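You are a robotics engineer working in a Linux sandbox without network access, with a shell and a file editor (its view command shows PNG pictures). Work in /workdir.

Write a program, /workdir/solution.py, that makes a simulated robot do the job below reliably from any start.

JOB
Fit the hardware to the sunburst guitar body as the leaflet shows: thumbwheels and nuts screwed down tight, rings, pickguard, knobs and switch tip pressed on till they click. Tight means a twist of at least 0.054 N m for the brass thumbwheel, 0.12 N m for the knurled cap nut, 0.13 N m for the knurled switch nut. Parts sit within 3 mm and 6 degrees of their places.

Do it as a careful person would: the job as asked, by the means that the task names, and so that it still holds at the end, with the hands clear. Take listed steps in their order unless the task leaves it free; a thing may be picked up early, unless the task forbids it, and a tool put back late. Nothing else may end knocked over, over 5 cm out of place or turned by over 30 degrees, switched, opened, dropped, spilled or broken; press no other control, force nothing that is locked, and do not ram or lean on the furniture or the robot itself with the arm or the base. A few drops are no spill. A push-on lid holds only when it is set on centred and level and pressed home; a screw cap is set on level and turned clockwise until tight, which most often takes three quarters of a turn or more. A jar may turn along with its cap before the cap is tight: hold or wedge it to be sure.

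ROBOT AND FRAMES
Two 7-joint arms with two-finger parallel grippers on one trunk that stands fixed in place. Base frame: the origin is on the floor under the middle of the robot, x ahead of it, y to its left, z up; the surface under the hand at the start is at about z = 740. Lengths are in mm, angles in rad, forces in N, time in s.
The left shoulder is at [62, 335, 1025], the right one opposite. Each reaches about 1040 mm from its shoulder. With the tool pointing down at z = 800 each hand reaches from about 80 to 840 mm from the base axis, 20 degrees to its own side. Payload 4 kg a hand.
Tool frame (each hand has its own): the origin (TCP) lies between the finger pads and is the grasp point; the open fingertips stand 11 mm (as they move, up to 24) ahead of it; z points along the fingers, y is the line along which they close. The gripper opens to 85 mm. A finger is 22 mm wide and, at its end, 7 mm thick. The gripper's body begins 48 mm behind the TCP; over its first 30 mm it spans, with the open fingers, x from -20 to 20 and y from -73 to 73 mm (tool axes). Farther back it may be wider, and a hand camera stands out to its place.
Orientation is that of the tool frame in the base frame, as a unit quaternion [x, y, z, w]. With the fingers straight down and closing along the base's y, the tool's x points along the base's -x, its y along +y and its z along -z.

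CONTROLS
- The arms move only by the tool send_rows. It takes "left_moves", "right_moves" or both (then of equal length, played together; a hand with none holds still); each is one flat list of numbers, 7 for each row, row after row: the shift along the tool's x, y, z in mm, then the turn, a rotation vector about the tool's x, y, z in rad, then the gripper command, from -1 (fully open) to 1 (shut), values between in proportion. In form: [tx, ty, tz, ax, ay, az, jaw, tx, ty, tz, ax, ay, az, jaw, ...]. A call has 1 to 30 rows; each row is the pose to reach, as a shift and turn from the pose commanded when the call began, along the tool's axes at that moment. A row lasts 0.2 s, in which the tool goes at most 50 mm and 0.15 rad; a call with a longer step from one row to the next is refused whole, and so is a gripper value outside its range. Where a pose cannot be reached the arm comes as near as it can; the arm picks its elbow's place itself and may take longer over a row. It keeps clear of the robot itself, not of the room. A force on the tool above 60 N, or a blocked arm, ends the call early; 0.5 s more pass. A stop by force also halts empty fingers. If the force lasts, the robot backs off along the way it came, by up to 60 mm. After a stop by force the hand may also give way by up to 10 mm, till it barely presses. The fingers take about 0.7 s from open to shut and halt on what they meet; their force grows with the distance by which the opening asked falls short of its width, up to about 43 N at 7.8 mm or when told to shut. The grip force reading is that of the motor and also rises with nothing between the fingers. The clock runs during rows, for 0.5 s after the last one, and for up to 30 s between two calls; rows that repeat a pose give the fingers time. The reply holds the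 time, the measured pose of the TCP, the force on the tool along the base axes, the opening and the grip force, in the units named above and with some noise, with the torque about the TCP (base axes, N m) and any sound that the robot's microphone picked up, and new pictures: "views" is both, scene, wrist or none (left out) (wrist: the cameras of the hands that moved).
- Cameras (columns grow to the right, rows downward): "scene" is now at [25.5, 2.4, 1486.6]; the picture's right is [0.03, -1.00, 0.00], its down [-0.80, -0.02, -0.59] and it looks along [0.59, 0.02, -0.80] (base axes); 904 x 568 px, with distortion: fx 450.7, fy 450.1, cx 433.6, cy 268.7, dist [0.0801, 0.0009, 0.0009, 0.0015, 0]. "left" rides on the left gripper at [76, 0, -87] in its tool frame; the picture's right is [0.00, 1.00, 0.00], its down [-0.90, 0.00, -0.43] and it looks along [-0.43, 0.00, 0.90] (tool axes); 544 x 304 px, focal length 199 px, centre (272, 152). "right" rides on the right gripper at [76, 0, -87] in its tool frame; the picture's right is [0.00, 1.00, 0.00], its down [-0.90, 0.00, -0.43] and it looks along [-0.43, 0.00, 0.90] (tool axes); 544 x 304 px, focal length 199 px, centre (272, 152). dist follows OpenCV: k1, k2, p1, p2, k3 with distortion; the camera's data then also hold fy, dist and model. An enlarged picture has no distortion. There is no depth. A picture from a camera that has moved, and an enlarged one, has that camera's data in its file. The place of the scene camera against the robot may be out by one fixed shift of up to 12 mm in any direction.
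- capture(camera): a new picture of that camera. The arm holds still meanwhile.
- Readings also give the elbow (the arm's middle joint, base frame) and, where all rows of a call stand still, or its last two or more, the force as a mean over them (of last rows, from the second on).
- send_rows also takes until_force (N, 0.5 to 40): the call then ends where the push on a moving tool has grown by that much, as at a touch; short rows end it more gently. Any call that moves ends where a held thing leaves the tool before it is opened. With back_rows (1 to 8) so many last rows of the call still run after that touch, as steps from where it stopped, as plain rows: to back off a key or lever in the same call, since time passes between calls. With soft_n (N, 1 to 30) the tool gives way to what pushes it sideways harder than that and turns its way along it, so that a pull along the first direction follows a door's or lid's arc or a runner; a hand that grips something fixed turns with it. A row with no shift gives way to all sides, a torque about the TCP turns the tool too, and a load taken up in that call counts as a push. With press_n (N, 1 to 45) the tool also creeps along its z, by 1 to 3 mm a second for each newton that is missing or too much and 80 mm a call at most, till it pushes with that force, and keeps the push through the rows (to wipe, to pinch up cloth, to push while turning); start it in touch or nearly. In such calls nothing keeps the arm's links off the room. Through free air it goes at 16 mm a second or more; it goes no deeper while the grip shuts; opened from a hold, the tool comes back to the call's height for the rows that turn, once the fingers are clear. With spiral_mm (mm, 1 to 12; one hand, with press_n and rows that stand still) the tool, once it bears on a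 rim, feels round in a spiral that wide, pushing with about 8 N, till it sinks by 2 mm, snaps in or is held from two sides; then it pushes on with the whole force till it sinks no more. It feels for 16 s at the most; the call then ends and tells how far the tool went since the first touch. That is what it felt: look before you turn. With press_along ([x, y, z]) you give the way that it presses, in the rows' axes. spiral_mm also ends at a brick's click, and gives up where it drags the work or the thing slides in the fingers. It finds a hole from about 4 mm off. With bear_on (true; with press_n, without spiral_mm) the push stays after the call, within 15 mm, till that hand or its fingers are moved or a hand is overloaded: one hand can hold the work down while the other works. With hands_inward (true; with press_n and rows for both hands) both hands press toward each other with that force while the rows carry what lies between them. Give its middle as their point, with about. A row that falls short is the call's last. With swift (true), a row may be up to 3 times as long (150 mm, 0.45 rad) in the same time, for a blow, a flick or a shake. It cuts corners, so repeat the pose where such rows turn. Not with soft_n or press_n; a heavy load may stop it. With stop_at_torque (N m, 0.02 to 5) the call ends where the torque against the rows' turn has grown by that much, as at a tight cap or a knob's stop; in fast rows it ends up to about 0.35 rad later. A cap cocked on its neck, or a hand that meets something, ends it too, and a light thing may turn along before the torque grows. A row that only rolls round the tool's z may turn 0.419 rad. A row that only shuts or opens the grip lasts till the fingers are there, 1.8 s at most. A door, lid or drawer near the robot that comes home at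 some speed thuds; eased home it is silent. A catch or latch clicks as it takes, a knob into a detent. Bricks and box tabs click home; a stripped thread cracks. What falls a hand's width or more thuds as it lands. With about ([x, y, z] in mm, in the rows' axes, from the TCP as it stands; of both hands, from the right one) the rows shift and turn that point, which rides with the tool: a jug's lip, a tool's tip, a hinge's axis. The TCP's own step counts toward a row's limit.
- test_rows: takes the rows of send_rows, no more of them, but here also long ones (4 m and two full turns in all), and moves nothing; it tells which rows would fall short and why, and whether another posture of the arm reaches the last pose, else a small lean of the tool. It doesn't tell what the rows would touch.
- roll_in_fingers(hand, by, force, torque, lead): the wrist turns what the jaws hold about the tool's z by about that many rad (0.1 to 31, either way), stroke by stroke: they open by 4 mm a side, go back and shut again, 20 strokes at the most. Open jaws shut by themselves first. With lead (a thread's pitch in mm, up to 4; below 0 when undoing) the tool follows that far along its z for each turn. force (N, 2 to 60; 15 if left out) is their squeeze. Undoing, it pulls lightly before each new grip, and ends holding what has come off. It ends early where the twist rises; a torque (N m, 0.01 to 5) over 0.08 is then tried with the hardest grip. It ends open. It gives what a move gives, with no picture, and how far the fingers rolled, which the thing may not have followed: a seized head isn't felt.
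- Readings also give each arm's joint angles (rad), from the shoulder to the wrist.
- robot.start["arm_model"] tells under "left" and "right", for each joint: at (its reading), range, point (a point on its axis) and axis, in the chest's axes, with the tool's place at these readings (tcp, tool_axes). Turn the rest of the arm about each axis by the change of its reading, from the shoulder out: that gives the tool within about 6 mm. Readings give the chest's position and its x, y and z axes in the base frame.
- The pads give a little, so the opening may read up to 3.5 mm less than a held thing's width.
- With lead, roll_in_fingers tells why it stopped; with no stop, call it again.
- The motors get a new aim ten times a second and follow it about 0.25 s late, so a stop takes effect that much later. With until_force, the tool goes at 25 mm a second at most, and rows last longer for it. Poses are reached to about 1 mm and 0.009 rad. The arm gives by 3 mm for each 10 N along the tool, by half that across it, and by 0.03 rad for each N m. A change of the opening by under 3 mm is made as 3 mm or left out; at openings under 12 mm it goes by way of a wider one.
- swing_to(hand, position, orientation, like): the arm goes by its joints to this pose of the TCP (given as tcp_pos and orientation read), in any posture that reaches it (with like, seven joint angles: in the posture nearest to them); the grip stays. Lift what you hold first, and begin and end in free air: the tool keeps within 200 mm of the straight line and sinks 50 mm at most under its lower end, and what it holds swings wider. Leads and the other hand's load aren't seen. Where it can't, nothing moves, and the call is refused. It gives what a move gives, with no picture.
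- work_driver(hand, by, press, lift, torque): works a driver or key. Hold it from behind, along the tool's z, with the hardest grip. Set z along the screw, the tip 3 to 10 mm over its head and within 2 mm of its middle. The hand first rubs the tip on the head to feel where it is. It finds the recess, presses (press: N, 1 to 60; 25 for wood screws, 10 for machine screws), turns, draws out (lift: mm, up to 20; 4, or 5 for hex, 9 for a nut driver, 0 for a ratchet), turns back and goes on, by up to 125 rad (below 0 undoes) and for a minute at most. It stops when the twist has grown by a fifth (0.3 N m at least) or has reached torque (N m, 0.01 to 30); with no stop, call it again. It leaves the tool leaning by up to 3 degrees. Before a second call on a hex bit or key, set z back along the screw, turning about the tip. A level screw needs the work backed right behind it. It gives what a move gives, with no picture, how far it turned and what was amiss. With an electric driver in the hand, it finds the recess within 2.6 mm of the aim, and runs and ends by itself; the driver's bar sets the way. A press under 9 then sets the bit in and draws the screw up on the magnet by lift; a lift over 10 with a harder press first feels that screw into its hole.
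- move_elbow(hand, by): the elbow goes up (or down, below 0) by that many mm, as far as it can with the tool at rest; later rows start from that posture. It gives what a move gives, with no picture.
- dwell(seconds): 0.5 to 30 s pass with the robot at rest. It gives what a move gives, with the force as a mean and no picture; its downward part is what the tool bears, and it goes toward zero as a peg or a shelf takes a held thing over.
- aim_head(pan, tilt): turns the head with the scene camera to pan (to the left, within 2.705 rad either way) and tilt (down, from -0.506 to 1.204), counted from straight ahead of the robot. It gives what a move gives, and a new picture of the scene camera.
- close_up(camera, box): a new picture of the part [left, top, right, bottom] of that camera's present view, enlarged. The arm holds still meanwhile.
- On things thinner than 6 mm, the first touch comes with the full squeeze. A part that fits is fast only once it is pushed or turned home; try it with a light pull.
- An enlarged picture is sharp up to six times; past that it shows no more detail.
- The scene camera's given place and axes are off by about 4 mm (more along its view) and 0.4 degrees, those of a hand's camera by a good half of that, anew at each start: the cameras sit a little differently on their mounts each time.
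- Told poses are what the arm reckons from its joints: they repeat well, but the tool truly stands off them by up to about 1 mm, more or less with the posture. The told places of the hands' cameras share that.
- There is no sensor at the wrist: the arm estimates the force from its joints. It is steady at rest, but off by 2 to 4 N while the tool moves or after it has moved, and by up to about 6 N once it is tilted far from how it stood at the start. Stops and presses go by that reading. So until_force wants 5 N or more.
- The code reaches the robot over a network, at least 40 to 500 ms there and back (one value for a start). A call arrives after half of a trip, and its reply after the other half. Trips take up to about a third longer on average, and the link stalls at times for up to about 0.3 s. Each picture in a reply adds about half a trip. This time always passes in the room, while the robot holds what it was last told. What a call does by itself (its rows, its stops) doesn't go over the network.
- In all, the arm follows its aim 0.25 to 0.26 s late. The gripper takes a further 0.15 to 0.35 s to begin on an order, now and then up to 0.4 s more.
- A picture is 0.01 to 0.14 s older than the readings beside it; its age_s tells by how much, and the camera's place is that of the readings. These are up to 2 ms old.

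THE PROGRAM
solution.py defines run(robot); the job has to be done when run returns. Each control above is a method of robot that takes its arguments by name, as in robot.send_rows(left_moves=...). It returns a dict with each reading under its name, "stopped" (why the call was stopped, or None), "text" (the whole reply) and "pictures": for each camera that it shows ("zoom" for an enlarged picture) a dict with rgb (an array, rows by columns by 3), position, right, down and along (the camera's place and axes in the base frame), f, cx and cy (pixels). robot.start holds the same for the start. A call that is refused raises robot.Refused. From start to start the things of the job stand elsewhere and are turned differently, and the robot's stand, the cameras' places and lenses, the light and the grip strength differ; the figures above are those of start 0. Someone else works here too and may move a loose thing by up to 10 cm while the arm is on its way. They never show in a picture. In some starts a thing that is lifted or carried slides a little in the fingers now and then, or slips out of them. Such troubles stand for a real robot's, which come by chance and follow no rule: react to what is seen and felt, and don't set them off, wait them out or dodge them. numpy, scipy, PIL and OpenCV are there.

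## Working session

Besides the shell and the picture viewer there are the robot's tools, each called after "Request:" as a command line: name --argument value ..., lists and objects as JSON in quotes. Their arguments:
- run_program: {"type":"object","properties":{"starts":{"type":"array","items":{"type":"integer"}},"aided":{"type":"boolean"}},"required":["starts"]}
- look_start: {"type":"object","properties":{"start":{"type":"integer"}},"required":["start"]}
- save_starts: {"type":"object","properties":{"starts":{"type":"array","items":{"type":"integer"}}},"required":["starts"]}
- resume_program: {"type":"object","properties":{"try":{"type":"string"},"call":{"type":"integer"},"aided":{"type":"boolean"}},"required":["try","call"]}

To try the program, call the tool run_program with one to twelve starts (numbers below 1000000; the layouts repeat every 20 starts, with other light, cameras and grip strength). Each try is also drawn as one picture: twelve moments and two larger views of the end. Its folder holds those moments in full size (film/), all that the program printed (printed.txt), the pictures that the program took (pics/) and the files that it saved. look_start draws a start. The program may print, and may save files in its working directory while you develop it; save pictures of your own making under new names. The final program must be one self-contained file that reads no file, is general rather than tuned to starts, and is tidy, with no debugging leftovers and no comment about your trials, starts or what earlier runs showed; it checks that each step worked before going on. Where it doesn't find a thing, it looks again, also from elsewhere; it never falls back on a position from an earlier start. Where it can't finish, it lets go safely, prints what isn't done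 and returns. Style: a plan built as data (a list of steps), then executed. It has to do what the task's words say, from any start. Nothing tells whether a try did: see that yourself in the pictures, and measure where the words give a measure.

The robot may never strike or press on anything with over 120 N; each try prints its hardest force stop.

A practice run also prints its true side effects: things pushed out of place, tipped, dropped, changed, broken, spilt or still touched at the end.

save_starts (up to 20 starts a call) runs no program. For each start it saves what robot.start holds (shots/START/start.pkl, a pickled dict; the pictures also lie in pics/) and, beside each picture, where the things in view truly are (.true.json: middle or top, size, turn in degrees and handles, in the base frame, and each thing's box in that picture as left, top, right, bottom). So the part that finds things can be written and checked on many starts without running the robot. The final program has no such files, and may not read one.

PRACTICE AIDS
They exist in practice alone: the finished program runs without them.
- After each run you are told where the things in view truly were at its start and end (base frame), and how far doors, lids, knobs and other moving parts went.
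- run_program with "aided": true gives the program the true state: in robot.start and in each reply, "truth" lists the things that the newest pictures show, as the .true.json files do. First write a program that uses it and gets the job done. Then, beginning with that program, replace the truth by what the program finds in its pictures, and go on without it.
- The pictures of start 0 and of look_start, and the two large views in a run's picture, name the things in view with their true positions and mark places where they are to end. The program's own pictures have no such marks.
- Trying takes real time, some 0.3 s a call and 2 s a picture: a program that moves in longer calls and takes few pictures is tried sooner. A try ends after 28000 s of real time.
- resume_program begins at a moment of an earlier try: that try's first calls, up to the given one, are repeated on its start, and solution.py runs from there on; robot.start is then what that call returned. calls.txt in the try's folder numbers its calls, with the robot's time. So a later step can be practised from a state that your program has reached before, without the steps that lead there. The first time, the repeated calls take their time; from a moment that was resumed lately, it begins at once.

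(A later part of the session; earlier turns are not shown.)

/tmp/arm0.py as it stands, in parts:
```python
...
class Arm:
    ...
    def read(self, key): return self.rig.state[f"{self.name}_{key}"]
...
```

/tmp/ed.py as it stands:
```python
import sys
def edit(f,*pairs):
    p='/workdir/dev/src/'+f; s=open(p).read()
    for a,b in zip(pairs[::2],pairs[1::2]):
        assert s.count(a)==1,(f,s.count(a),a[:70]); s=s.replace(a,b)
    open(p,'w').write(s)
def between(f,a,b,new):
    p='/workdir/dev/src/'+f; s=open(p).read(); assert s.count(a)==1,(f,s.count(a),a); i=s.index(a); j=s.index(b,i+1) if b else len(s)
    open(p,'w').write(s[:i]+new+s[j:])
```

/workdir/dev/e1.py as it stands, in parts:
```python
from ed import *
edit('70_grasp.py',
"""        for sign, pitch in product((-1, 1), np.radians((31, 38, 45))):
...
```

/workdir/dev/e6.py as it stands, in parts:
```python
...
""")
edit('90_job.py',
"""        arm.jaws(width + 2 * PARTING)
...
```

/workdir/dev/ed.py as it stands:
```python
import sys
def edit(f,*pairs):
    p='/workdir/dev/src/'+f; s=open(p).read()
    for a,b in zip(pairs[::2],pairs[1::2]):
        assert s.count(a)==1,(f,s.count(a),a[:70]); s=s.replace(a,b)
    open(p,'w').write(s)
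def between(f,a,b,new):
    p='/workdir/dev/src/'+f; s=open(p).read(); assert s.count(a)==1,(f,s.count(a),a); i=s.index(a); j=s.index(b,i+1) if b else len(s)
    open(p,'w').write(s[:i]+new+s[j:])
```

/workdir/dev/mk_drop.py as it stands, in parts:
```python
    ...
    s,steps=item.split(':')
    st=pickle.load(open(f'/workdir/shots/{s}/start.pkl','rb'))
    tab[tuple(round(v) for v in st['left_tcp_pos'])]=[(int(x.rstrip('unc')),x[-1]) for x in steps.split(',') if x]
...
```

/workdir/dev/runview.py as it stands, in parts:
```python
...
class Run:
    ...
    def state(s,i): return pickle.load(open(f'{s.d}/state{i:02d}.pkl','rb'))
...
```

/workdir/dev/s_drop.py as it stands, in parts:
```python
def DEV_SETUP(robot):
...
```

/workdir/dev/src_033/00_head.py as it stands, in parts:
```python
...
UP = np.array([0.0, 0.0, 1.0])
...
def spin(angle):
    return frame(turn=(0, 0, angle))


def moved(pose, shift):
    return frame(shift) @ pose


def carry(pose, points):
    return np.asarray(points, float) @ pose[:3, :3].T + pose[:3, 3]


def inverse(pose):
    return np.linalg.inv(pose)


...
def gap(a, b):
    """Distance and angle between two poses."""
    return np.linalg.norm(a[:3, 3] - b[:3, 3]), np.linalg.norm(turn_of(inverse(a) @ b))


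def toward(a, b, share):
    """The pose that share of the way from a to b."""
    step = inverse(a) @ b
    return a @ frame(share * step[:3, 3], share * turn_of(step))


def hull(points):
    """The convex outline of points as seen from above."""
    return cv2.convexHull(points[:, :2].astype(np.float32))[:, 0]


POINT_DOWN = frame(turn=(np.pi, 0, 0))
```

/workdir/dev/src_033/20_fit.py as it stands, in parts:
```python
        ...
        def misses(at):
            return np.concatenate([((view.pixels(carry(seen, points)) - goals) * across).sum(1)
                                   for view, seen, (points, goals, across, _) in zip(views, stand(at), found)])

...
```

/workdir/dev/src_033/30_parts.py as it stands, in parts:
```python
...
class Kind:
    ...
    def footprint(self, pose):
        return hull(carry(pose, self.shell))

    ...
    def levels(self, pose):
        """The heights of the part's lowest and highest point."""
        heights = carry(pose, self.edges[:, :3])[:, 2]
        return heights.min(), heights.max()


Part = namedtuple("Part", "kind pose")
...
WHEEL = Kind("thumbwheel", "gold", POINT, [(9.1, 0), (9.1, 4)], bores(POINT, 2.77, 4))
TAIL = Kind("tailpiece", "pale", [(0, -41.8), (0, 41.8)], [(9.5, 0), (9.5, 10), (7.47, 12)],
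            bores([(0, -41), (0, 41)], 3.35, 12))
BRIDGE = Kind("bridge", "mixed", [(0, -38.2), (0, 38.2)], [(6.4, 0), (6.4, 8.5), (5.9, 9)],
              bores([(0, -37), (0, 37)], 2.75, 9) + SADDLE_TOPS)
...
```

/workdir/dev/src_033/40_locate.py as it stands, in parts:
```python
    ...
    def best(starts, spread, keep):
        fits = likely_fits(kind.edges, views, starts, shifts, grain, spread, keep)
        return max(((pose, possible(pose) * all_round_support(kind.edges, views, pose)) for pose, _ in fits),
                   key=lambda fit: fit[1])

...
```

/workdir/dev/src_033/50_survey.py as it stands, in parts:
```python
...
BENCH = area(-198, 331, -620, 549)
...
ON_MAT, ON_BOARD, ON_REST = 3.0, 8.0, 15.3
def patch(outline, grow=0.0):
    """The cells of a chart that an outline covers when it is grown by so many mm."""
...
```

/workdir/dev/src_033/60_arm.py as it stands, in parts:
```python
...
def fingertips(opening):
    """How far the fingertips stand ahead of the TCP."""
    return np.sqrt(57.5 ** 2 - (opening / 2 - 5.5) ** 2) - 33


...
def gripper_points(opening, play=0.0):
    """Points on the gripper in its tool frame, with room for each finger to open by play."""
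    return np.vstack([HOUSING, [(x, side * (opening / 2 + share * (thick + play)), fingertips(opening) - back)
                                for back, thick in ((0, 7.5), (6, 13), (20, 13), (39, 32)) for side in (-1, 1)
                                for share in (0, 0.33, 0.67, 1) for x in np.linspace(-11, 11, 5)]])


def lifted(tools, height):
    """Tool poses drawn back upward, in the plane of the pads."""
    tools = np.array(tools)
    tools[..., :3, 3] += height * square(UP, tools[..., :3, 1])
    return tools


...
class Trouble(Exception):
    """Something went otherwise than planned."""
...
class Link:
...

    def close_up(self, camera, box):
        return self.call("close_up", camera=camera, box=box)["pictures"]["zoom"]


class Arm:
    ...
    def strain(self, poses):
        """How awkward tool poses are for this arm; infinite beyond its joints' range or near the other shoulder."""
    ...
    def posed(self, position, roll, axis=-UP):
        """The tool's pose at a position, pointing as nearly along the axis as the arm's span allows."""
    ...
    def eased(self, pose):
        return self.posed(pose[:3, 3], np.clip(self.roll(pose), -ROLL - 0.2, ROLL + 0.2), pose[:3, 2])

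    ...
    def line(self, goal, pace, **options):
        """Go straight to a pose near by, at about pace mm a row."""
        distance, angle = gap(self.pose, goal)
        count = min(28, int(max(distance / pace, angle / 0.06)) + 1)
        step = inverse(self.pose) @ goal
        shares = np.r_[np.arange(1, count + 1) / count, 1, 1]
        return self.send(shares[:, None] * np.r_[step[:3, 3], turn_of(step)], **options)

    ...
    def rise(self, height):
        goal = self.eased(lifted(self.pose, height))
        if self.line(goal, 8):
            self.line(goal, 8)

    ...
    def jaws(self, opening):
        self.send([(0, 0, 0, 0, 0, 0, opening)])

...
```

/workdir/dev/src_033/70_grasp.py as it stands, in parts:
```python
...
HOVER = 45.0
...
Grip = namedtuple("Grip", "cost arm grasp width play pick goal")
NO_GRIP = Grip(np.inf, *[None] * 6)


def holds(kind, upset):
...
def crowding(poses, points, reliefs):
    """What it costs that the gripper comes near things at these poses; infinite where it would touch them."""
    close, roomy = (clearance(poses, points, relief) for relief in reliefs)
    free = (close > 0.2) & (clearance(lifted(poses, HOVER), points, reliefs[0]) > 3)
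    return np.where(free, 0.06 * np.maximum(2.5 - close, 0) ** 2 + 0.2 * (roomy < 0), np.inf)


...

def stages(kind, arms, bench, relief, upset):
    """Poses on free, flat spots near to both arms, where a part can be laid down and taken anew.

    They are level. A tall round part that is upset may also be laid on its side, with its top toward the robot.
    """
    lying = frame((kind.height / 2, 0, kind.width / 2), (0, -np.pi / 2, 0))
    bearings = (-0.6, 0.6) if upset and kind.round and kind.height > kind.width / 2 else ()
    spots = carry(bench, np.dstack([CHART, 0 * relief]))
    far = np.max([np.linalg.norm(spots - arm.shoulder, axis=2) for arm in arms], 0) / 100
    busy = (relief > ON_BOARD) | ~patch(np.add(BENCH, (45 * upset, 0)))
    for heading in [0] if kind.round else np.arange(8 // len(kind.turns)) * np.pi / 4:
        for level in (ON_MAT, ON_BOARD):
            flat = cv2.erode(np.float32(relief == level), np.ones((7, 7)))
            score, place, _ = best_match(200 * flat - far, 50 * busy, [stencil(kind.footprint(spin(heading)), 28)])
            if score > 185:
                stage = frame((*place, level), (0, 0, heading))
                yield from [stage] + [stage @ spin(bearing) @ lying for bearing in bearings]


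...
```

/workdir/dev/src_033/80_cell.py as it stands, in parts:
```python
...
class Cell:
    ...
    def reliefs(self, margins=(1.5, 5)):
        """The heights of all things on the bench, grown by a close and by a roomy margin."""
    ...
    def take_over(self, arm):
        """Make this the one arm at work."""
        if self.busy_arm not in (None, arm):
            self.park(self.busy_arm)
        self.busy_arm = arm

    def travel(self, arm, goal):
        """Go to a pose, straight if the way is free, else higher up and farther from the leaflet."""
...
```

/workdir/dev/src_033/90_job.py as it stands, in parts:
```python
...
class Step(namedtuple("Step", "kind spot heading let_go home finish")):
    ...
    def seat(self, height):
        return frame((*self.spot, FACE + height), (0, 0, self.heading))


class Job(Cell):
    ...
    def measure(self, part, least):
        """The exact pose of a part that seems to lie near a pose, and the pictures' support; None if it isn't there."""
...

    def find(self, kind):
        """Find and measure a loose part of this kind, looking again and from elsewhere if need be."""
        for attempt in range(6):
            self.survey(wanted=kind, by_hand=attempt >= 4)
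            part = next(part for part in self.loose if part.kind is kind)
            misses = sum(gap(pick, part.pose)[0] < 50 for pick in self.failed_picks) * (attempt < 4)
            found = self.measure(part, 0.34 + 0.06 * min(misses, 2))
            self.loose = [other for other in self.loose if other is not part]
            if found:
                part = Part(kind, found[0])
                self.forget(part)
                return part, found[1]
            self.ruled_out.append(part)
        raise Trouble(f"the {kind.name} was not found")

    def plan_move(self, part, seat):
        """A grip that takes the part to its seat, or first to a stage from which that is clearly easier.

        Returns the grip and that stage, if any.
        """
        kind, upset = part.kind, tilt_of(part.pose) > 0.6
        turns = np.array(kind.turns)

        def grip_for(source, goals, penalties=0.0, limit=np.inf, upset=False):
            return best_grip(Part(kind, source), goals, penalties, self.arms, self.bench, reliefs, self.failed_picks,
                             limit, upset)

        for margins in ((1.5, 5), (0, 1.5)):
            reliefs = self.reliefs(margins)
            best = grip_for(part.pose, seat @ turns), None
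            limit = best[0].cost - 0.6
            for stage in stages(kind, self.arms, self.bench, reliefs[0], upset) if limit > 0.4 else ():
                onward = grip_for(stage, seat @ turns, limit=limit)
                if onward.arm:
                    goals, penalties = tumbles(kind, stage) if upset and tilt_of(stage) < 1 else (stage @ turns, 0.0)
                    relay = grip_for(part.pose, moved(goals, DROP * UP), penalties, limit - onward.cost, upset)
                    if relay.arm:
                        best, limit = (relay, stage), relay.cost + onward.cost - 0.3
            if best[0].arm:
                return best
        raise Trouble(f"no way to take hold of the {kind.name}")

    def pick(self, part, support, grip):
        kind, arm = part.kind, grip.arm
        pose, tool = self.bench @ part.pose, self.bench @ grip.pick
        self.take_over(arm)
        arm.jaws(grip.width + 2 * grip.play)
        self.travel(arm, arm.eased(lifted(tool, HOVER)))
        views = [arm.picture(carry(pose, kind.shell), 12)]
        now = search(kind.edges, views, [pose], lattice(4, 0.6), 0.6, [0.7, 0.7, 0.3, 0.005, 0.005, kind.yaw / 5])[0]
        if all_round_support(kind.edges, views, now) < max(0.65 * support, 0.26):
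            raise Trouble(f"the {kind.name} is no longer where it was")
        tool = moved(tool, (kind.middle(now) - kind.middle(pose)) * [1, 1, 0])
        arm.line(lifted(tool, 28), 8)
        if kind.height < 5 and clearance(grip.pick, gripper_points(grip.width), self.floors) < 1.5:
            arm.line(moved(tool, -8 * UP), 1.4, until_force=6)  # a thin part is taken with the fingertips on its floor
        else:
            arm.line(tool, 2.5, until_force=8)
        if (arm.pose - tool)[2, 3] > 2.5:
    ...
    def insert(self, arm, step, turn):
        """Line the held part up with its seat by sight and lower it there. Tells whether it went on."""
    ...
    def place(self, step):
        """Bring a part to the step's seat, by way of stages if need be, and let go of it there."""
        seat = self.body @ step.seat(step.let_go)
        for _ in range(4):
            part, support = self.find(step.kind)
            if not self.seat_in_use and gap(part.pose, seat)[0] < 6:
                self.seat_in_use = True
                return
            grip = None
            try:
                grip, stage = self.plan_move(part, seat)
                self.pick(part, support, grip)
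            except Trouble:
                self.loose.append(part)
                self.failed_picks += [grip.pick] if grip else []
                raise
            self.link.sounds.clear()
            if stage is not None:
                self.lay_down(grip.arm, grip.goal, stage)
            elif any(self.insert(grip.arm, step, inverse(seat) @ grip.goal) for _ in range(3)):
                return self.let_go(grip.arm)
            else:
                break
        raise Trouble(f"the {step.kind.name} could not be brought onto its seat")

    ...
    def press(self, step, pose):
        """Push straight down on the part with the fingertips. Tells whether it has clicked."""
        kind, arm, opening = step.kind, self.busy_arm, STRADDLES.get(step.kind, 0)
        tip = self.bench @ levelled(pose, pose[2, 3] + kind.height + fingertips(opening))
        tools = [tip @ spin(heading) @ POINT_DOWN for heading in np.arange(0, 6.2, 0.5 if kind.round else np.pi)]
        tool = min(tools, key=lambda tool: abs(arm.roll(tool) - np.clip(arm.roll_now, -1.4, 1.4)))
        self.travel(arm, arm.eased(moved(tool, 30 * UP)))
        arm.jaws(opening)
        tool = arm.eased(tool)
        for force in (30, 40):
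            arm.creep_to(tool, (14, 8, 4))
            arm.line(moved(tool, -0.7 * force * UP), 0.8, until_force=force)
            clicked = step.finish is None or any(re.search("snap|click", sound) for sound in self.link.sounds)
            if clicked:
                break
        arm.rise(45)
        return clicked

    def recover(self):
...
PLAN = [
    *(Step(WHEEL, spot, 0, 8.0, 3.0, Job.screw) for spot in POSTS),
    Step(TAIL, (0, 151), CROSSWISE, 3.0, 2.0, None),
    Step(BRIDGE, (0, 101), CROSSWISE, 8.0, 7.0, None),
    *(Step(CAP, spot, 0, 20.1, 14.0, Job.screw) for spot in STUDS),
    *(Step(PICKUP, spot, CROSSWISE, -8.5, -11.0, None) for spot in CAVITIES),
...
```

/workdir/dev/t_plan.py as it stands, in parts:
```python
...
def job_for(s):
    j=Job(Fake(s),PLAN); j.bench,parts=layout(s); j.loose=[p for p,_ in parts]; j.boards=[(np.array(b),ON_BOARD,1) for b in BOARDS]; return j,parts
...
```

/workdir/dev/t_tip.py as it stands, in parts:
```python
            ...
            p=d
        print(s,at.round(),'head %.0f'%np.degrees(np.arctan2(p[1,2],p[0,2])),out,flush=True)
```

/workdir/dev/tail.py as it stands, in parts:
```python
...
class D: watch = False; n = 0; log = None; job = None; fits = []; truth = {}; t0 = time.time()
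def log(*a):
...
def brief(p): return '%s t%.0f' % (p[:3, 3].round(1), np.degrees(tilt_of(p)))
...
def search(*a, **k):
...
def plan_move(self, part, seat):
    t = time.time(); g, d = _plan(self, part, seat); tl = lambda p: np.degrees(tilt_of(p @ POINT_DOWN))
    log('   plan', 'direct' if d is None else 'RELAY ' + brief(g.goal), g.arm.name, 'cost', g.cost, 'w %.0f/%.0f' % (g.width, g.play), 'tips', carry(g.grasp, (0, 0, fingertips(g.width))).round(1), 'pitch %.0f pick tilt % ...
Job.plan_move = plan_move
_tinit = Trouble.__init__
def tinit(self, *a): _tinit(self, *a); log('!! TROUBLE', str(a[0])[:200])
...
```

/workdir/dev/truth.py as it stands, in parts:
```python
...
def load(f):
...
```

View /workdir/runs/033_start75/film.png

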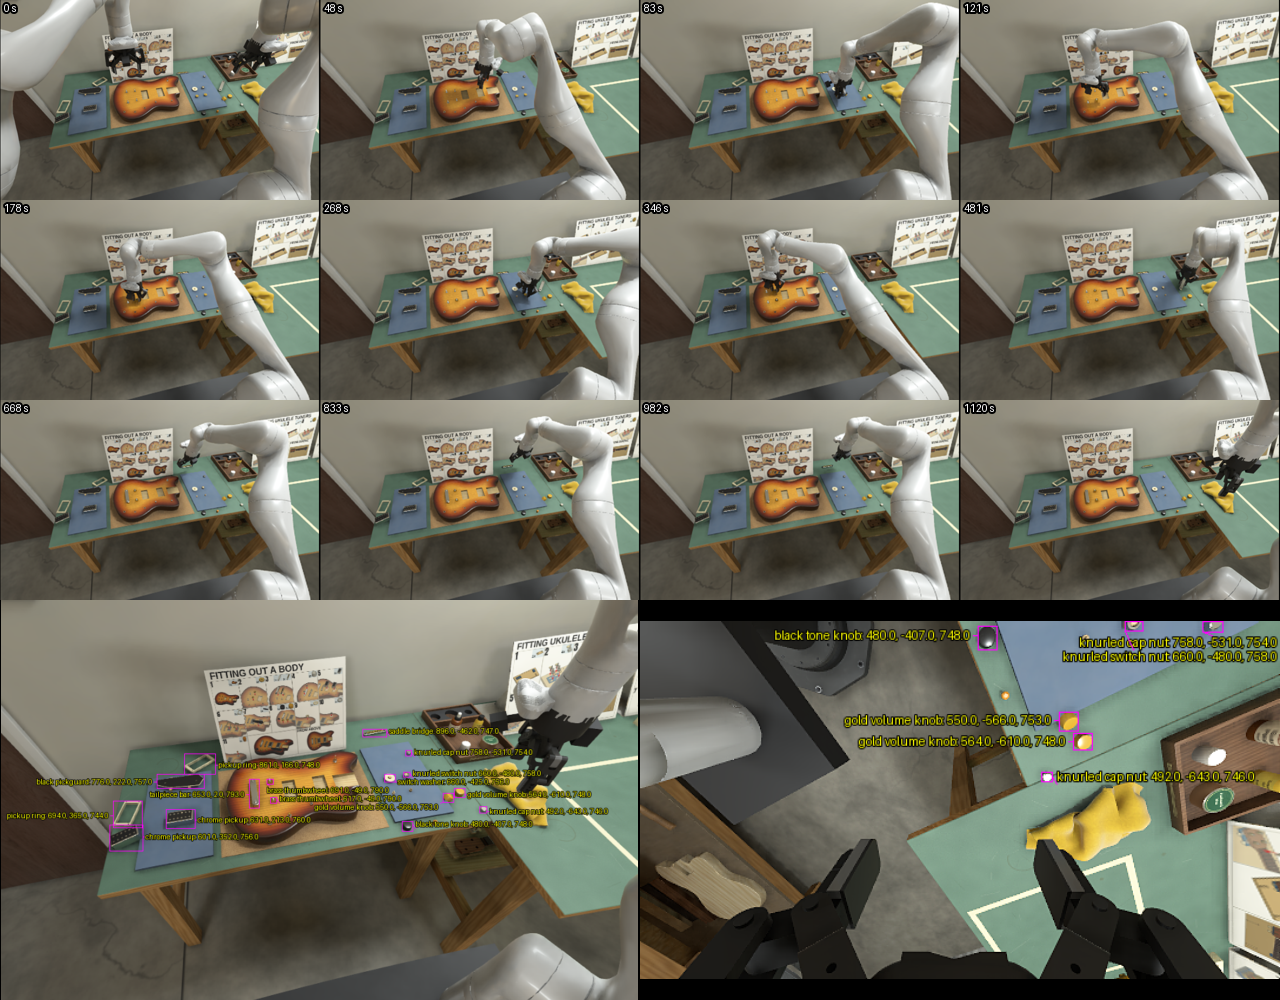

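```bash
cd /workdir/runs; grep -ho "heard: [a-z ,;]*" */log.txt | sort | uniq -c | sort -rn; grep -B3 -A2 "heard: .*pop" */log.txt | cut -c1-200 | tail -60; echo; for d in 031_* 033_*; do awk -v d=$d '/STEP/{k=$4" "$5} /until(30|40)/ && k ~ /ring/ {print d, $0}' $d/log.txt; done | cut -c1-125 | awk '{print $1,$4,$5,$(NF-5),$(NF-4),$(NF-1),$NF}' | awk '{c[$5]++} END{for(k in c) print k,c[k]}' | sort
```

```text
    306 heard: snap
      7 heard: thud
      1 heard: thud, thud
      1 heard: pop
033_start68/log.txt-[415 1040s]     l until7 [541.7 -54.3 812.1] F [-0.6, -2.1, -1.8] w 46.80 el 1264 
033_start68/log.txt-[422 1048s]    inspect shift [-0.3  -0.44  0.62] turn [ 0.1 -0.2 -1.4] sup 0.77
033_start68/log.txt-[428 1063s]     l until30 [554.6 -55.1 807.5] F [-3.5, 2.5, 26.3] w 74.00 el 1262 ['heard: snap']
033_start68/log.txt:[429 1065s]     l  [551.3 -54.5 832.6] F [-0.3, -1.8, -1.7] w 76.00 el 1275 ['heard: pop']
033_start68/log.txt-[434 1070s]    inspect shift [ 0.17 -0.54  0.9 ] turn [-0.   0.   0.4] sup 0.65
033_start68/log.txt-[434 1070s] STEP pickup ring (0, -46.9) real 1851

'stop 23
72.90 1
74.00 1
74.80 1
75.30 1
75.60 1
75.70 1
76.00 1
76.20 1
76.80 1
78.50 1
78.70 1
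78.80 2
80.30 1
80.90 1
snap', 6
```

```bash
cd /workdir/runs; for d in 031_* 033_*; do awk -v d=${d#*start} '/STEP/{k=$4" "$5} /until(30|40)/ && k ~ /ring/ {getline n; print d, $0}' $d/log.txt; done | sed 's/\[[0-9]* [0-9]*s\] *//; s/el [0-9]*//; s/the force on the tool changed by as much as was ask//; s/heard: //' | cut -c1-120; sed -n '423,430p' 033_start68/calls.txt; ls 033_start68/pics | wc -l
```

```text
30 l until30 [452.2  44.9 806.6] F [0.3, 0.0, 3.7] w 77.20  ['snap', 'stop 25 : the force on the tool changed by as much
30 l until30 [452.6 -49.9 809.3] F [-0.5, -1.4, 3.9] w 69.80  ['snap', 'stop 25 : the force on the tool changed by as mu
34 l until30 [454.1  46.2 807.1] F [-0.9, 0.7, 5.6] w 75.90  ['snap', 'stop 27 : the force on the tool changed by as muc
34 l until30 [453.3 -47.4 807.1] F [-1.4, 3.3, 7.1] w 75.90  ['snap', 'stop 28 : the force on the tool changed by as muc
36 l until30 [553.1 -54.4 807.6] F [-3.0, 2.9, 6.8] w 74.50  ['snap', 'stop 30 : the force on the tool changed by as muc
36 l until30 [ 554.7 -148.4  806.7] F [-3.7, 7.3, 23.9] w 76.80  ['snap']
37 r until30 [ 654.3 -103.5  806.6] F [-3.9, -1.7, 24.7] w 78.80  ['snap']
37 r until30 [ 655.1 -196.9  807.5] F [-1.6, 1.4, 0.7] w 77.60  ['snap', 'stop 29 : the force on the tool changed by as 
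38 l until30 [554.1  45.7 808.2] F [-1.8, 3.4, 5.5] w 73.30  ['snap', 'stop 28 : the force on the tool changed by as muc
38 l until30 [555.  -47.8 807.5] F [-2.1, 1.0, 2.4] w 75.20  ['snap', 'stop 30 : the force on the tool changed by as muc
39 l until30 [552.8  46.  807.2] F [-2.6, 1.8, 8.6] w 76.50  ['snap', 'stop 30 : the force on the tool changed by as muc
39 l until30 [553.7 -47.7 807.8] F [-1.5, 2.6, 4.1] w 74.80  ['snap', 'stop 30 : the force on the tool changed by as muc
40 l until30 [556.3  47.5 808.6] F [-3.6, 0.3, 4.1] w 73.50  ['snap', 'stop 30 : the force on the tool changed by as muc
40 l until30 [556.4 -46.4 808.3] F [1.4, -0.9, 0.9] w 75.60  ['snap', 'stop 28 : the force on the tool changed by as muc
41 l until30 [ 602. -105.  809.] F [0.1, -1.9, 21.2] w 72.90  ['snap']
41 r until30 [ 604.3 -196.8  810.2] F [-5.1, -1.0, 9.6] w 69.90  ['snap', 'stop 30 : the force on the tool changed by as
47 l until30 [653.7  46.1 806.9] F [-1.3, 1.1, 0.1] w 84.00  ['snap', 'stop 30 : the force on the tool changed by as muc
47 l until30 [654.1 -47.2 807.1] F [-1.3, -0.2, -0.1] w 78.40  ['snap', 'stop 30 : the force on the tool changed by as m
51 l until30 [452.1  46.2 807.1] F [0.0, 0.6, 7.1] w 76.00  ['snap', 'stop 28 : the force on the tool changed by as much
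51 l until30 [455. -48. 807.] F [-2.4, 1.6, 8.5] w 76.00  ['snap', 'stop 30 : the force on the tool changed by as much a
52 l until30 [504.9 -55.  807.3] F [0.3, 0.8, 5.5] w 76.00  ['snap', 'stop 30 : the force on the tool changed by as much
52 l until30 [ 503.7 -150.3  807.1] F [-3.0, 5.9, 28.3] w 76.00  ['snap']
29 l until30 [502.4  -3.1 807.5] F [-1.3, -0.4, 6.0] w 76.00  ['snap', 'stop 27 : the force on the tool changed by as mu
29 l until30 [503.7 -98.9 808.5] F [-1.1, 0.5, 5.0] w 73.20  ['snap', 'stop 30 : the force on the tool changed by as muc
62 l until30 [552.7  -2.6 807.3] F [-1.3, 1.6, 4.8] w 74.70  ['snap', 'stop 30 : the force on the tool changed by as muc
62 l until30 [555.1 -96.9 806.6] F [-3.4, 6.0, 25.4] w 76.20  ['snap']
63 l until30 [453.5  44.5 807.7] F [-0.3, 2.4, 6.0] w 75.70  ['snap', 'stop 28 : the force on the tool changed by as muc
63 l until30 [454.5 -49.8 805.6] F [-4.4, 7.1, 28.7] w 80.30  ['snap']
64 l until30 [552.4 -54.8 807.9] F [0.3, -0.7, 1.6] w 76.70  ['snap', 'stop 30 : the force on the tool changed by as muc
64 l until30 [ 553.7 -148.   806.7] F [-4.6, 5.1, 24.6] w 78.80  ['snap']
65 l until30 [ 554.2 -103.7  807.1] F [-6.6, 7.1, 25.7] w 75.60  ['snap']
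65 r until30 [ 556.9 -197.4  804.3] F [-0.5, -2.3, 29.1] w 80.90  ['snap']
66 l until30 [554.2 -55.  805.6] F [-5.7, 6.6, 25.0] w 78.70  ['snap']
66 l until30 [ 554.6 -148.6  807. ] F [-4.7, 5.4, 23.3] w 75.30  ['snap']
68 l until30 [554.6 -55.1 807.5] F [-3.5, 2.5, 26.3] w 74.00  ['snap']
68 l until30 [ 555.  -149.8  807.5] F [-4.4, 2.2, 23.9] w 74.80  ['snap']
69 l until30 [505.2  -2.5 807.2] F [1.6, -0.3, 0.5] w 77.30  ['snap', 'stop 30 : the force on the tool changed by as muc
69 l until30 [503.8 -97.  807.4] F [-1.7, 1.9, 4.3] w 75.50  ['snap', 'stop 30 : the force on the tool changed by as muc
73 l until30 [453.  -53.8 807.4] F [-0.6, 1.0, 6.9] w 75.90  ['snap', 'stop 30 : the force on the tool changed by as muc
73 l until30 [ 455.5 -147.9  805.9] F [-2.2, 5.9, 30.3] w 78.50  ['snap']
74 l until30 [452.   45.2 807.5] F [-0.1, 1.8, 6.7] w 75.60  ['snap', 'stop 25 : the force on the tool changed by as muc
74 l until30 [453.5 -49.4 807.2] F [-0.7, 0.4, 8.4] w 76.00  ['snap', 'stop 29 : the force on the tool changed by as muc
77 r until30 [ 653.7 -102.5  807. ] F [-3.6, -4.6, 25.5] w 75.70  ['snap']
77 r until30 [ 654.7 -197.7  808.2] F [-4.6, 0.0, 3.3] w 72.50  ['snap', 'stop 30 : the force on the tool changed by as 
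423 1051.0 s send_rows
424 1052.2 s send_rows
425 1053.5 s send_rows
426 1054.9 s send_rows
427 1056.3 s send_rows
428 1062.9 s send_rows
429 1065.0 s send_rows
430 1066.2 s send_rows
396
```

```bash
cd /workdir/dev; python3 - <<'E'
from ed import *
edit('60_arm.py','''    def close_up(self, camera, box):
''','''    def clicked(self):
        """Whether a push fit has been heard to go home, and not to come off again since."""
        return re.findall("snap|click|pop", " ".join(["pop", *self.sounds]))[-1] != "pop"

    def close_up(self, camera, box):
''')
edit('90_job.py','''            clicked = step.finish is None or any(re.search("snap|click", sound) for sound in self.link.sounds)
            if clicked:
                break
        arm.rise(45)
        return clicked
''','''            if step.finish is None or self.link.clicked():
                break
        arm.rise(45)
        return step.finish is None or self.link.clicked()
''',
'''        Returns the grip and that stage, if any.
''','''        Returns the grip and that stage, if any; the grip has no arm if there is no way to take the part.
''',
'''            if best[0].arm:
                return best
        raise Trouble(f"no way to take hold of the {kind.name}")
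''','''            if best[0].arm:
                break
        return best

    def nudge(self, part):
        """Push a part that is hard to take to a better place. Tells whether there was room for that."""
        push = best_push(part, self.arms, self.bench, self.reliefs())
        if push:
            self.take_over(push.arm)
            push.arm.jaws(0)
            self.travel(push.arm, push.arm.eased(lifted(push.start, HOVER)))
            push.arm.line(lifted(push.start, 28), 8)
            if not push.arm.line(push.start, 2.5, until_force=8):
                push.arm.line(push.end, 3, until_force=10)
            push.arm.line(toward(push.arm.pose, push.start, 0.15), 3)
            push.arm.rise(45)
            self.loose.insert(0, Part(part.kind, push.landing))
            self.failed_picks = []
        return bool(push)
''',
'''            misses = sum(gap(pick, part.pose)[0] < 50 for pick in self.failed_picks) * (attempt < 4)
            found = self.measure(part, 0.34 + 0.06 * min(misses, 2))
''','''            found = self.measure(part, 0.34 + 0.06 * min(self.misses(part), 2) * (attempt < 4))
''',
'''    def find(self, kind):
''','''    def misses(self, part):
        """How often a pick has failed about where the part lies."""
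        return sum(gap(pick, part.pose)[0] < 50 for pick in self.failed_picks)

    def find(self, kind):
''',
'''            grip = None
            try:
                grip, stage = self.plan_move(part, seat)
                self.pick(part, support, grip)
            except Trouble:
                self.loose.append(part)
                self.failed_picks += [grip.pick] if grip else []
                raise
''','''            grip, stage = self.plan_move(part, seat)
            try:
                if (not grip.arm or self.misses(part) > 2) and self.nudge(part):
                    continue
                if not grip.arm:
                    raise Trouble(f"no way to take hold of the {step.kind.name}")
                self.pick(part, support, grip)
            except Trouble:
                self.loose.append(part)
                self.failed_picks += [grip.pick] if grip.arm else []
                raise
''')
edit('70_grasp.py','''NO_GRIP = Grip(np.inf, *[None] * 6)
''','''NO_GRIP = Grip(np.inf, *[None] * 6)
Push = namedtuple("Push", "cost arm start end landing")
''','''def stages(kind, arms, bench, relief, upset):
''','''def best_push(part, arms, bench, reliefs):
    """A way to push a part with shut fingers to where it lies nearer or freer; None if there is no room for it."""
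    kind, pose = part
    (floor, top), outline, points = kind.levels(pose), kind.footprint(pose), gripper_points(0)
    middle = np.r_[kind.middle(pose)[:2], floor]
    rim_points = carry(pose, kind.shell) - middle
    with_part = [np.maximum(relief, patch(outline, 2) * np.float32(top)) for relief in reliefs]
    barred = ((reliefs[0] > floor + 1) | ~patch(np.add(BENCH, (25, 0)))) & ~patch(outline, 5)
    pushes = []
    for bearing, length in product(np.arange(12) * np.pi / 6, (30, 50)):
        way, side = spin(bearing)[:3, :2].T
        landing = moved(pose, length * way)
        if barred[patch(hull(np.vstack([outline, kind.footprint(landing)])), 4)].any():
            continue
        crowd = barred[patch(kind.footprint(landing), 25)].mean()
        behind = -(rim_points @ way)[np.abs(rim_points @ side) < 14].min()
        for arm, run_up, roll in product(arms, (14, 20, 28), np.linspace(-2.4, 2.4, 7)):
            spot = carry(bench, middle - (behind + run_up) * way)
            axis = arm.posed(spot + 35 * UP, roll)[:3, 2]
            start = inverse(bench) @ arm.posed(spot - fingertips(0) * axis, roll, axis)
            start = moved(start, (floor + min(2, (top - floor) / 3) - carry(start, points)[:, 2].min()) * UP)
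            stops = np.array([moved(start, far * way) for far in np.linspace(0, run_up - 11 + length, 6)])
            far = np.linalg.norm(carry(bench, landing[:3, 3]) - arm.shoulder)
            cost = (3 * crowd + max(far - 700, 0) / 30 + arm.strain(bench @ stops).max() + run_up / 100
                    + crowding(stops[:1], points, with_part)[0] + crowding(stops, points, reliefs).max())
            pushes += [Push(cost, arm, bench @ start, bench @ stops[-1], landing)] * bool(np.isfinite(cost))
    return min(pushes, key=lambda push: push.cost, default=None)


def stages(kind, arms, bench, relief, upset):
''')
s=open('tail.py').read()
s=s.replace("""    log('   plan', 'direct'""","""    if not g.arm: log('   plan NONE', '%.0fs' % (time.time() - t)); return g, d
    log('   plan', 'direct'""")
s=s.replace("""_tinit = Trouble.__init__""","""_bp = best_push
def best_push(part, *a):
    t = time.time(); p = _bp(part, *a)
    log('   plan PUSH', *((p.arm.name, p.cost, brief(p.start @ POINT_DOWN), (p.end - p.start)[:3, 3].round(), (p.landing - part.pose)[:3, 3].round()) if p else ('none',)), '%.0fs' % (time.time() - t)); return p
_tinit = Trouble.__init__""")
open('tail.py','w').write(s)
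E
awk 'length>120' src/*.py
cat > t_push.py <<'E'
from t_plan import *
rng=np.random.default_rng(int(sys.argv[1]))
for s in map(int,sys.argv[2].split(',')):
    j,parts=job_for(s)
    for i,step in enumerate(PLAN):
        c=[(p,t) for p,t in parts if p.kind is step.kind and any(p is q for q in j.loose)]
        if c:
            part,tilt=c[0]; j.loose=[q for q in j.loose if q is not part]; k=part.kind
            for trial in range(int(sys.argv[3])):
                rel=j.reliefs((1.5,5))[0]
                for _ in range(200):
                    p=moved(part.pose,spin(rng.uniform(0,6.28))[:3,0]*rng.uniform(50,100))@spin(rng.uniform(-.4,.4)); cells=patch(k.footprint(p),6)
                    if np.ptp(rel[cells])<0.1 and rel[cells].max()<9 and patch(BENCH)[cells].all(): break
                else: continue
                p[2,3]=rel[cells].max(); out=''; bad=False
                if p[0,3]<120 and abs(p[1,3])<480 and rng.uniform()<0.7: continue
                for hop in range(4):
                    g,d=j.plan_move(Part(k,p),step.seat(step.let_go))
                    if g.arm: out+=' | grip %.1f'%g.cost; bad|=g.cost>2.4; break
                    bad=True; t0=time.time(); q=best_push(Part(k,p),j.arms,j.bench,j.reliefs())
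                    if not q: out+=' | NO PUSH'; break
                    out+=' | %s push %s c%.1f %.0fs'%(q.arm.name[0],(q.landing-p)[:2,3].round(),q.cost,time.time()-t0); p=q.landing
                if bad: print(s,k.name,p[:3,3].round(),'head %.0f'%np.degrees(np.arctan2(p[1,0],p[0,0])),out,flush=True)
                else: print('.',end='',flush=True)
        j.fitted.append(Part(step.kind,step.seat(step.home)))
E
cat > t_p75.py <<'E'
from t_plan import *
from runview import Run
R=Run('033_start75'); st=R.state(3); j,parts=job_for(15); j.bench=st['bench']; j.body=st['body']; j.loose=[p for p in j.loose if p.kind not in (BRIDGE,TAIL,WHEEL)]
j.fitted=[Part(s.kind,s.seat(s.home)) for s in PLAN[:3]]; step=PLAN[3]; k=BRIDGE
p=inverse(j.bench)@np.array([f for f in R.fits if f[0]=='locate' and f[1]==212][0][4][0]); print(p)
for hop in range(3):
    g,d=j.plan_move(Part(k,p),step.seat(step.let_go)); print(g.cost,d)
    if g.arm: break
    t0=time.time(); q=best_push(Part(k,p),j.arms,j.bench,j.reliefs()); print(q.cost,q.arm.name,q.start,q.end[:3,3],q.landing[:3,3],time.time()-t0); p=q.landing
E
./r.sh t_p75.py; (timeout 400 ./r.sh t_push.py 0 15,17,6 3 > a.txt 2>&1 &  timeout 400 ./r.sh t_push.py 1 5,7,1 3 > b.txt 2>&1; wait); cat a.txt; echo; cat b.txt
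```

```text
[[   1.     -0.01   -0.    239.39]
 [   0.01    1.     -0.   -312.62]
 [   0.      0.      1.     -0.28]
 [   0.      0.      0.      1.  ]]
inf None
5.662589788445686 right [[   0.87   -0.17    0.47  907.09]
 [  -0.15   -0.98   -0.08 -475.54]
 [   0.47    0.     -0.88  768.26]
 [   0.      0.      0.      1.  ]] [ 861.17 -449.08  768.26] [ 196.09 -287.62   -0.28] 2.7127087116241455
1.7466530502339512 None
...15 bridge [ 205. -262.    0.] head 14  | r push [-25.  43.] c5.7 2s | grip 1.8
............15 pickup ring [221. 374.   0.] head 48  | l push [-25. -43.] c6.7 1s | l push [ 0. 50.] c6.8 1s | grip 2.0
15 pickup ring [211. 361.   0.] head 18  | l push [-30.   0.] c6.3 2s | grip 2.5
15 pickup ring [218. 377.   0.] head 36  | l push [-43. -25.] c7.5 1s | l push [15. 26.] c7.7 1s | l push [-30.   0.] c6.7 1s | l push [ 0. 50.] c6.7 1s
15 pickguard [204. 423.   0.] head 13  | l push [ 0. 30.] c5.7 1s | l push [  0. -30.] c5.8 1s | l push [ 0. 30.] c5.7 1s | l push [  0. -30.] c5.8 1s
.....15 switch washer [ -52. -274.    8.] head -72  | grip 2.7
...............................................
...............5 pickup ring [267. 275.   0.] head 86  | NO PUSH
................7 tailpiece [ 265. -264.    0.] head -107  | NO PUSH
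...7 cap nut [ 229. -212.    0.] head 3  | grip 2.7
7 cap nut [ 314. -217.    0.] head 1  | NO PUSH
..........7 switch washer [  58. -340.    8.] head -85  | grip 2.7
......................1 switch washer [  71. -284.    8.] head -69  | grip 2.7
1 switch washer [ -48. -293.    8.] head -91  | grip 2.6
...
```

```bash
cd /workdir/dev; diff -r src src_033 | grep -c '^[<>]'; sed -n '/def nudge/,/return bool(push)/p;/def place/,/could not be brought/p' src/90_job.py; cat s_sub.py; ps aux | grep -c "t_push"
```

```text
77
    def nudge(self, part):
        """Push a part that is hard to take to a better place. Tells whether there was room for that."""
        push = best_push(part, self.arms, self.bench, self.reliefs())
        if push:
            self.take_over(push.arm)
            push.arm.jaws(0)
            self.travel(push.arm, push.arm.eased(lifted(push.start, HOVER)))
            push.arm.line(lifted(push.start, 28), 8)
            if not push.arm.line(push.start, 2.5, until_force=8):
                push.arm.line(push.end, 3, until_force=10)
            push.arm.line(toward(push.arm.pose, push.start, 0.15), 3)
            push.arm.rise(45)
            self.loose.insert(0, Part(part.kind, push.landing))
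            self.failed_picks = []
        return bool(push)
    def place(self, step):
        """Bring a part to the step's seat, by way of stages if need be, and let go of it there."""
        seat = self.body @ step.seat(step.let_go)
        for _ in range(4):
            part, support = self.find(step.kind)
            if not self.seat_in_use and gap(part.pose, seat)[0] < 6:
                self.seat_in_use = True
                return
            grip, stage = self.plan_move(part, seat)
            try:
                if (not grip.arm or self.misses(part) > 2) and self.nudge(part):
                    continue
                if not grip.arm:
                    raise Trouble(f"no way to take hold of the {step.kind.name}")
                self.pick(part, support, grip)
            except Trouble:
                self.loose.append(part)
                self.failed_picks += [grip.pick] if grip.arm else []
                raise
            self.link.sounds.clear()
            if stage is not None:
                self.lay_down(grip.arm, grip.goal, stage)
            elif any(self.insert(grip.arm, step, inverse(seat) @ grip.goal) for _ in range(3)):
                return self.let_go(grip.arm)
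            else:
                break
        raise Trouble(f"the {step.kind.name} could not be brought onto its seat")
def DEV_SETUP(robot):
    tab = {(452, 89, 1055): [0, 1, 3], (446, 112, 1045): [6, 8, 10], (455, 66, 1090): [11, 14, 15, 16], (376, 12, 1102): [2, 4, 5]}
    first = min(tab.items(), key=lambda kv: np.linalg.norm(np.subtract(kv[0], robot.start['left_tcp_pos'])))[1]
    PLAN[:] = [PLAN[i] for i in first] + [s for i, s in enumerate(PLAN) if i not in first]
    go = Job.carry_out
    def limited(self, step):
        if len(self.fitted) >= len(first): raise Trouble('dev limit')
        go(self, step)
    Job.carry_out = limited
1
```

```bash
cd /workdir/dev; python3 - <<'E'
from ed import *
edit('90_job.py','''        """Push a part that is hard to take to a better place. Tells whether there was room for that."""
        push = best_push(part, self.arms, self.bench, self.reliefs())
''','''        """Push a part that lies badly on the bench to a better place. Tells whether there was room for that."""
        on_bench = part.kind.levels(part.pose)[0] < ON_BOARD + 4
        push = on_bench and best_push(part, self.arms, self.bench, self.reliefs())
''')
import pickle
pos={s:tuple(round(v) for v in pickle.load(open(f'/workdir/shots/{s}/start.pkl','rb'))['left_tcp_pos']) for s in (15,17,5)}
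print(pos)
open('s_nudge.py','w').write('''def DEV_SETUP(robot):
    tab = %r
    first = min(tab.items(), key=lambda kv: np.linalg.norm(np.subtract(kv[0], robot.start['left_tcp_pos'])))[1]
    PLAN[:] = [PLAN[i] for i in first] + [s for i, s in enumerate(PLAN) if i not in first]
    go, nudge = Job.carry_out, Job.nudge; D.force = False
    def limited(self, step):
        if len(self.fitted) >= len(first): raise Trouble('dev limit')
        D.force = first[0] != 0; go(self, step)
    def nudged(self, part):
        D.force = False; return nudge(self, part)
    misses = Job.misses
    Job.carry_out, Job.nudge, Job.misses = limited, nudged, lambda self, part: 3 if D.force and sys._getframe(1).f_code.co_name == 'place' else misses(self, part)
''' % {pos[15]:[0,1,2,3], pos[17]:[2,6,8,11,4], pos[5]:[2,6,8,12,16]})
E
awk 'length>120' src/*.py; ./build.sh s_nudge.py; head -3 ../runs/033_start75/log.txt | cut -c1-100
```

```text
{15: (458, 37, 995), 17: (374, 35, 1031), 5: (543, -8, 1069)}
1820 ../solution.py
[5 6s]    find_body shift [ 8.99 -9.6  -1.67] turn [0.  0.1 3.3] sup 0.79
[5 6s]    spot_parts pickg[124 369] picku[ 40 512] picku[209 315] picku[-20 362] picku[-48 505] tail
[11 32s]    calibrate mount [-1.3  -0.02 -2.47] [-4.  1.  4.] body [ 652.64 -150.15  740.  ] -0.1 su
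```

Request:
run_program --starts '[75,17,5]'

```text
start 75: the program ran to its end; ended at 562 s after 258 calls; force stops 0; side effects: none; picture: runs/034_start75/film.png
truly, at the start (base frame, mm): chrome pickup middle [631.0, 213.0, 760.0], turned 180.0 degrees; chrome pickup middle [601.0, 352.0, 756.0], turned -164.0 degrees; saddle bridge middle [832.0, -403.0, 747.0], turned -5.0 degrees; tailpiece bar middle [655.0, -605.0, 746.0], turned -131.0 degrees; switch washer middle [660.0, -425.0, 756.0], turned -90.0 degrees; pickup ring middle [694.0, 365.0, 744.0], turned -103.0 degrees; pickup ring middle [861.0, 166.0, 748.0], turned 37.0 degrees; black pickguard middle [776.0, 222.0, 757.0], turned -90.0 degrees; brass thumbwheel middle [600.0, -470.0, 757.0], turned -90.0 degrees; knurled cap nut middle [758.0, -531.0, 754.0], turned 18.0 degrees; brass thumbwheel middle [600.0, -415.0, 757.0], turned -90.0 degrees; knurled cap nut middle [492.0, -643.0, 746.0], turned -35.0 degrees; gold volume knob middle [564.0, -610.0, 748.0], turned -68.0 degrees; gold volume knob middle [550.0, -566.0, 753.0], turned -179.0 degrees; black tone knob middle [480.0, -407.0, 748.0], turned 79.0 degrees; knurled switch nut middle [660.0, -480.0, 758.0], turned -90.0 degrees
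truly, at the end (base frame, mm): chrome pickup middle [653.0, -103.0, 786.0], turned 90.0 degrees; chrome pickup middle [601.0, 352.0, 756.0], turned -164.0 degrees; saddle bridge middle [832.0, -403.0, 747.0], turned -5.0 degrees; tailpiece bar middle [653.0, 2.0, 793.0], turned -90.0 degrees; switch washer middle [660.0, -425.0, 756.0], turned -90.0 degrees; pickup ring middle [653.0, -103.0, 789.0], turned -90.0 degrees; pickup ring middle [861.0, 166.0, 748.0], turned 37.0 degrees; black pickguard middle [776.0, 222.0, 757.0], turned -90.0 degrees; brass thumbwheel middle [600.0, -470.0, 757.0], turned -90.0 degrees; knurled cap nut middle [758.0, -531.0, 754.0], turned 18.0 degrees; brass thumbwheel middle [600.0, -415.0, 757.0], turned -90.0 degrees; knurled cap nut middle [492.0, -643.0, 746.0], turned -35.0 degrees; gold volume knob middle [540.0, -29.0, 795.0], turned 7.0 degrees; gold volume knob middle [550.0, -566.0, 753.0], turned -179.0 degrees; black tone knob middle [480.0, -407.0, 748.0], turned 79.0 degrees; knurled switch nut middle [660.0, -480.0, 758.0], turned -90.0 degrees
Stopped: dev limit. Not fitted: thumbwheel, thumbwheel, bridge, cap nut, cap nut, pickup, pickup ring, pickguard, black knob, gold knob, switch washer, switch nut.

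start 17: the program ran to its end; ended at 643 s after 294 calls; force stops 0; side effects: none; picture: runs/034_start17/film.png
truly, at the start (base frame, mm): chrome pickup middle [602.0, 300.0, 760.0], turned -15.0 degrees; chrome pickup middle [513.0, 274.0, 760.0], turned 0.0 degrees; saddle bridge middle [689.0, -372.0, 747.0], turned 86.0 degrees; tailpiece bar middle [747.0, -560.0, 754.0], turned 77.0 degrees; switch washer middle [669.0, -429.0, 756.0], turned -91.0 degrees; pickup ring middle [703.0, 341.0, 750.0], turned 14.0 degrees; pickup ring middle [658.0, 125.0, 751.0], turned 87.0 degrees; black pickguard middle [780.0, 224.0, 757.0], turned -89.0 degrees; brass thumbwheel middle [608.0, -473.0, 757.0], turned -91.0 degrees; knurled cap nut middle [826.0, -451.0, 754.0], turned -17.0 degrees; brass thumbwheel middle [609.0, -418.0, 757.0], turned -91.0 degrees; knurled cap nut middle [734.0, -421.0, 754.0], turned -72.0 degrees; gold volume knob middle [570.0, -536.0, 756.0], turned -14.0 degrees; gold volume knob middle [664.0, -628.0, 748.0], turned -49.0 degrees; black tone knob middle [485.0, -421.0, 748.0], turned -50.0 degrees; knurled switch nut middle [668.0, -484.0, 758.0], turned -91.0 degrees
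truly, at the end (base frame, mm): chrome pickup middle [653.0, -104.0, 786.0], turned -90.0 degrees; chrome pickup middle [513.0, 274.0, 760.0], turned 0.0 degrees; saddle bridge middle [689.0, -372.0, 747.0], turned 86.0 degrees; tailpiece bar middle [651.0, 1.0, 793.0], turned 90.0 degrees; switch washer middle [669.0, -429.0, 756.0], turned -91.0 degrees; pickup ring middle [652.0, -103.0, 789.0], turned -89.0 degrees; pickup ring middle [658.0, 125.0, 751.0], turned 87.0 degrees; black pickguard middle [780.0, 224.0, 757.0], turned -89.0 degrees; brass thumbwheel middle [608.0, -473.0, 757.0], turned -91.0 degrees; knurled cap nut middle [826.0, -451.0, 754.0], turned -17.0 degrees; brass thumbwheel middle [609.0, -418.0, 757.0], turned -91.0 degrees; knurled cap nut middle [610.0, 0.0, 805.0], turned -153.0 degrees; gold volume knob middle [570.0, -536.0, 756.0], turned -14.0 degrees; gold volume knob middle [664.0, -628.0, 748.0], turned -49.0 degrees; black tone knob middle [550.0, 26.0, 795.0], turned -111.0 degrees; knurled switch nut middle [668.0, -484.0, 758.0], turned -91.0 degrees
Stopped: dev limit. Not fitted: thumbwheel, thumbwheel, bridge, cap nut, pickup, pickup ring, pickguard, gold knob, gold knob, switch washer, switch nut, switch tip.

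start 5: the program ran to its end; ended at 580 s after 266 calls; force stops 0; side effects: none; picture: runs/034_start5/film.png
truly, at the start (base frame, mm): chrome pickup middle [545.0, 255.0, 760.0], turned 143.0 degrees; chrome pickup middle [547.0, 346.0, 757.0], turned -133.0 degrees; saddle bridge middle [653.0, -627.0, 747.0], turned -84.0 degrees; tailpiece bar middle [724.0, -396.0, 753.0], turned -127.0 degrees; switch washer middle [560.0, -425.0, 756.0], turned -90.0 degrees; pickup ring middle [818.0, 178.0, 744.0], turned 101.0 degrees; pickup ring middle [437.0, 171.0, 752.0], turned -107.0 degrees; black pickguard middle [676.0, 222.0, 757.0], turned -90.0 degrees; brass thumbwheel middle [500.0, -470.0, 757.0], turned -90.0 degrees; knurled cap nut middle [536.0, -636.0, 746.0], turned 31.0 degrees; brass thumbwheel middle [500.0, -415.0, 757.0], turned -90.0 degrees; knurled cap nut middle [771.0, -593.0, 746.0], turned 98.0 degrees; gold volume knob middle [828.0, -472.0, 748.0], turned -171.0 degrees; gold volume knob middle [387.0, -506.0, 751.0], turned 141.0 degrees; black tone knob middle [826.0, -375.0, 748.0], turned -90.0 degrees; knurled switch nut middle [560.0, -480.0, 758.0], turned -90.0 degrees
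truly, at the end (base frame, mm): chrome pickup middle [553.0, -103.0, 786.0], turned 91.0 degrees; chrome pickup middle [547.0, 346.0, 757.0], turned -133.0 degrees; saddle bridge middle [653.0, -627.0, 747.0], turned -84.0 degrees; tailpiece bar middle [552.0, 2.0, 793.0], turned 90.0 degrees; switch washer middle [560.0, -425.0, 756.0], turned -90.0 degrees; pickup ring middle [818.0, 178.0, 744.0], turned 101.0 degrees; pickup ring middle [553.0, -103.0, 789.0], turned -89.0 degrees; black pickguard middle [676.0, 222.0, 757.0], turned -90.0 degrees; brass thumbwheel middle [500.0, -470.0, 757.0], turned -90.0 degrees; knurled cap nut middle [536.0, -636.0, 746.0], turned 31.0 degrees; brass thumbwheel middle [500.0, -415.0, 757.0], turned -90.0 degrees; knurled cap nut middle [771.0, -593.0, 746.0], turned 98.0 degrees; gold volume knob middle [440.0, -29.0, 795.0], turned -142.0 degrees; gold volume knob middle [387.0, -506.0, 751.0], turned 142.0 degrees; black tone knob middle [826.0, -375.0, 748.0], turned -90.0 degrees; knurled switch nut middle [560.0, -480.0, 758.0], turned -90.0 degrees
Stopped: dev limit. Not fitted: thumbwheel, thumbwheel, bridge, cap nut, cap nut, pickup, pickup ring, pickguard, black knob, gold knob, switch washer, switch nut.
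```

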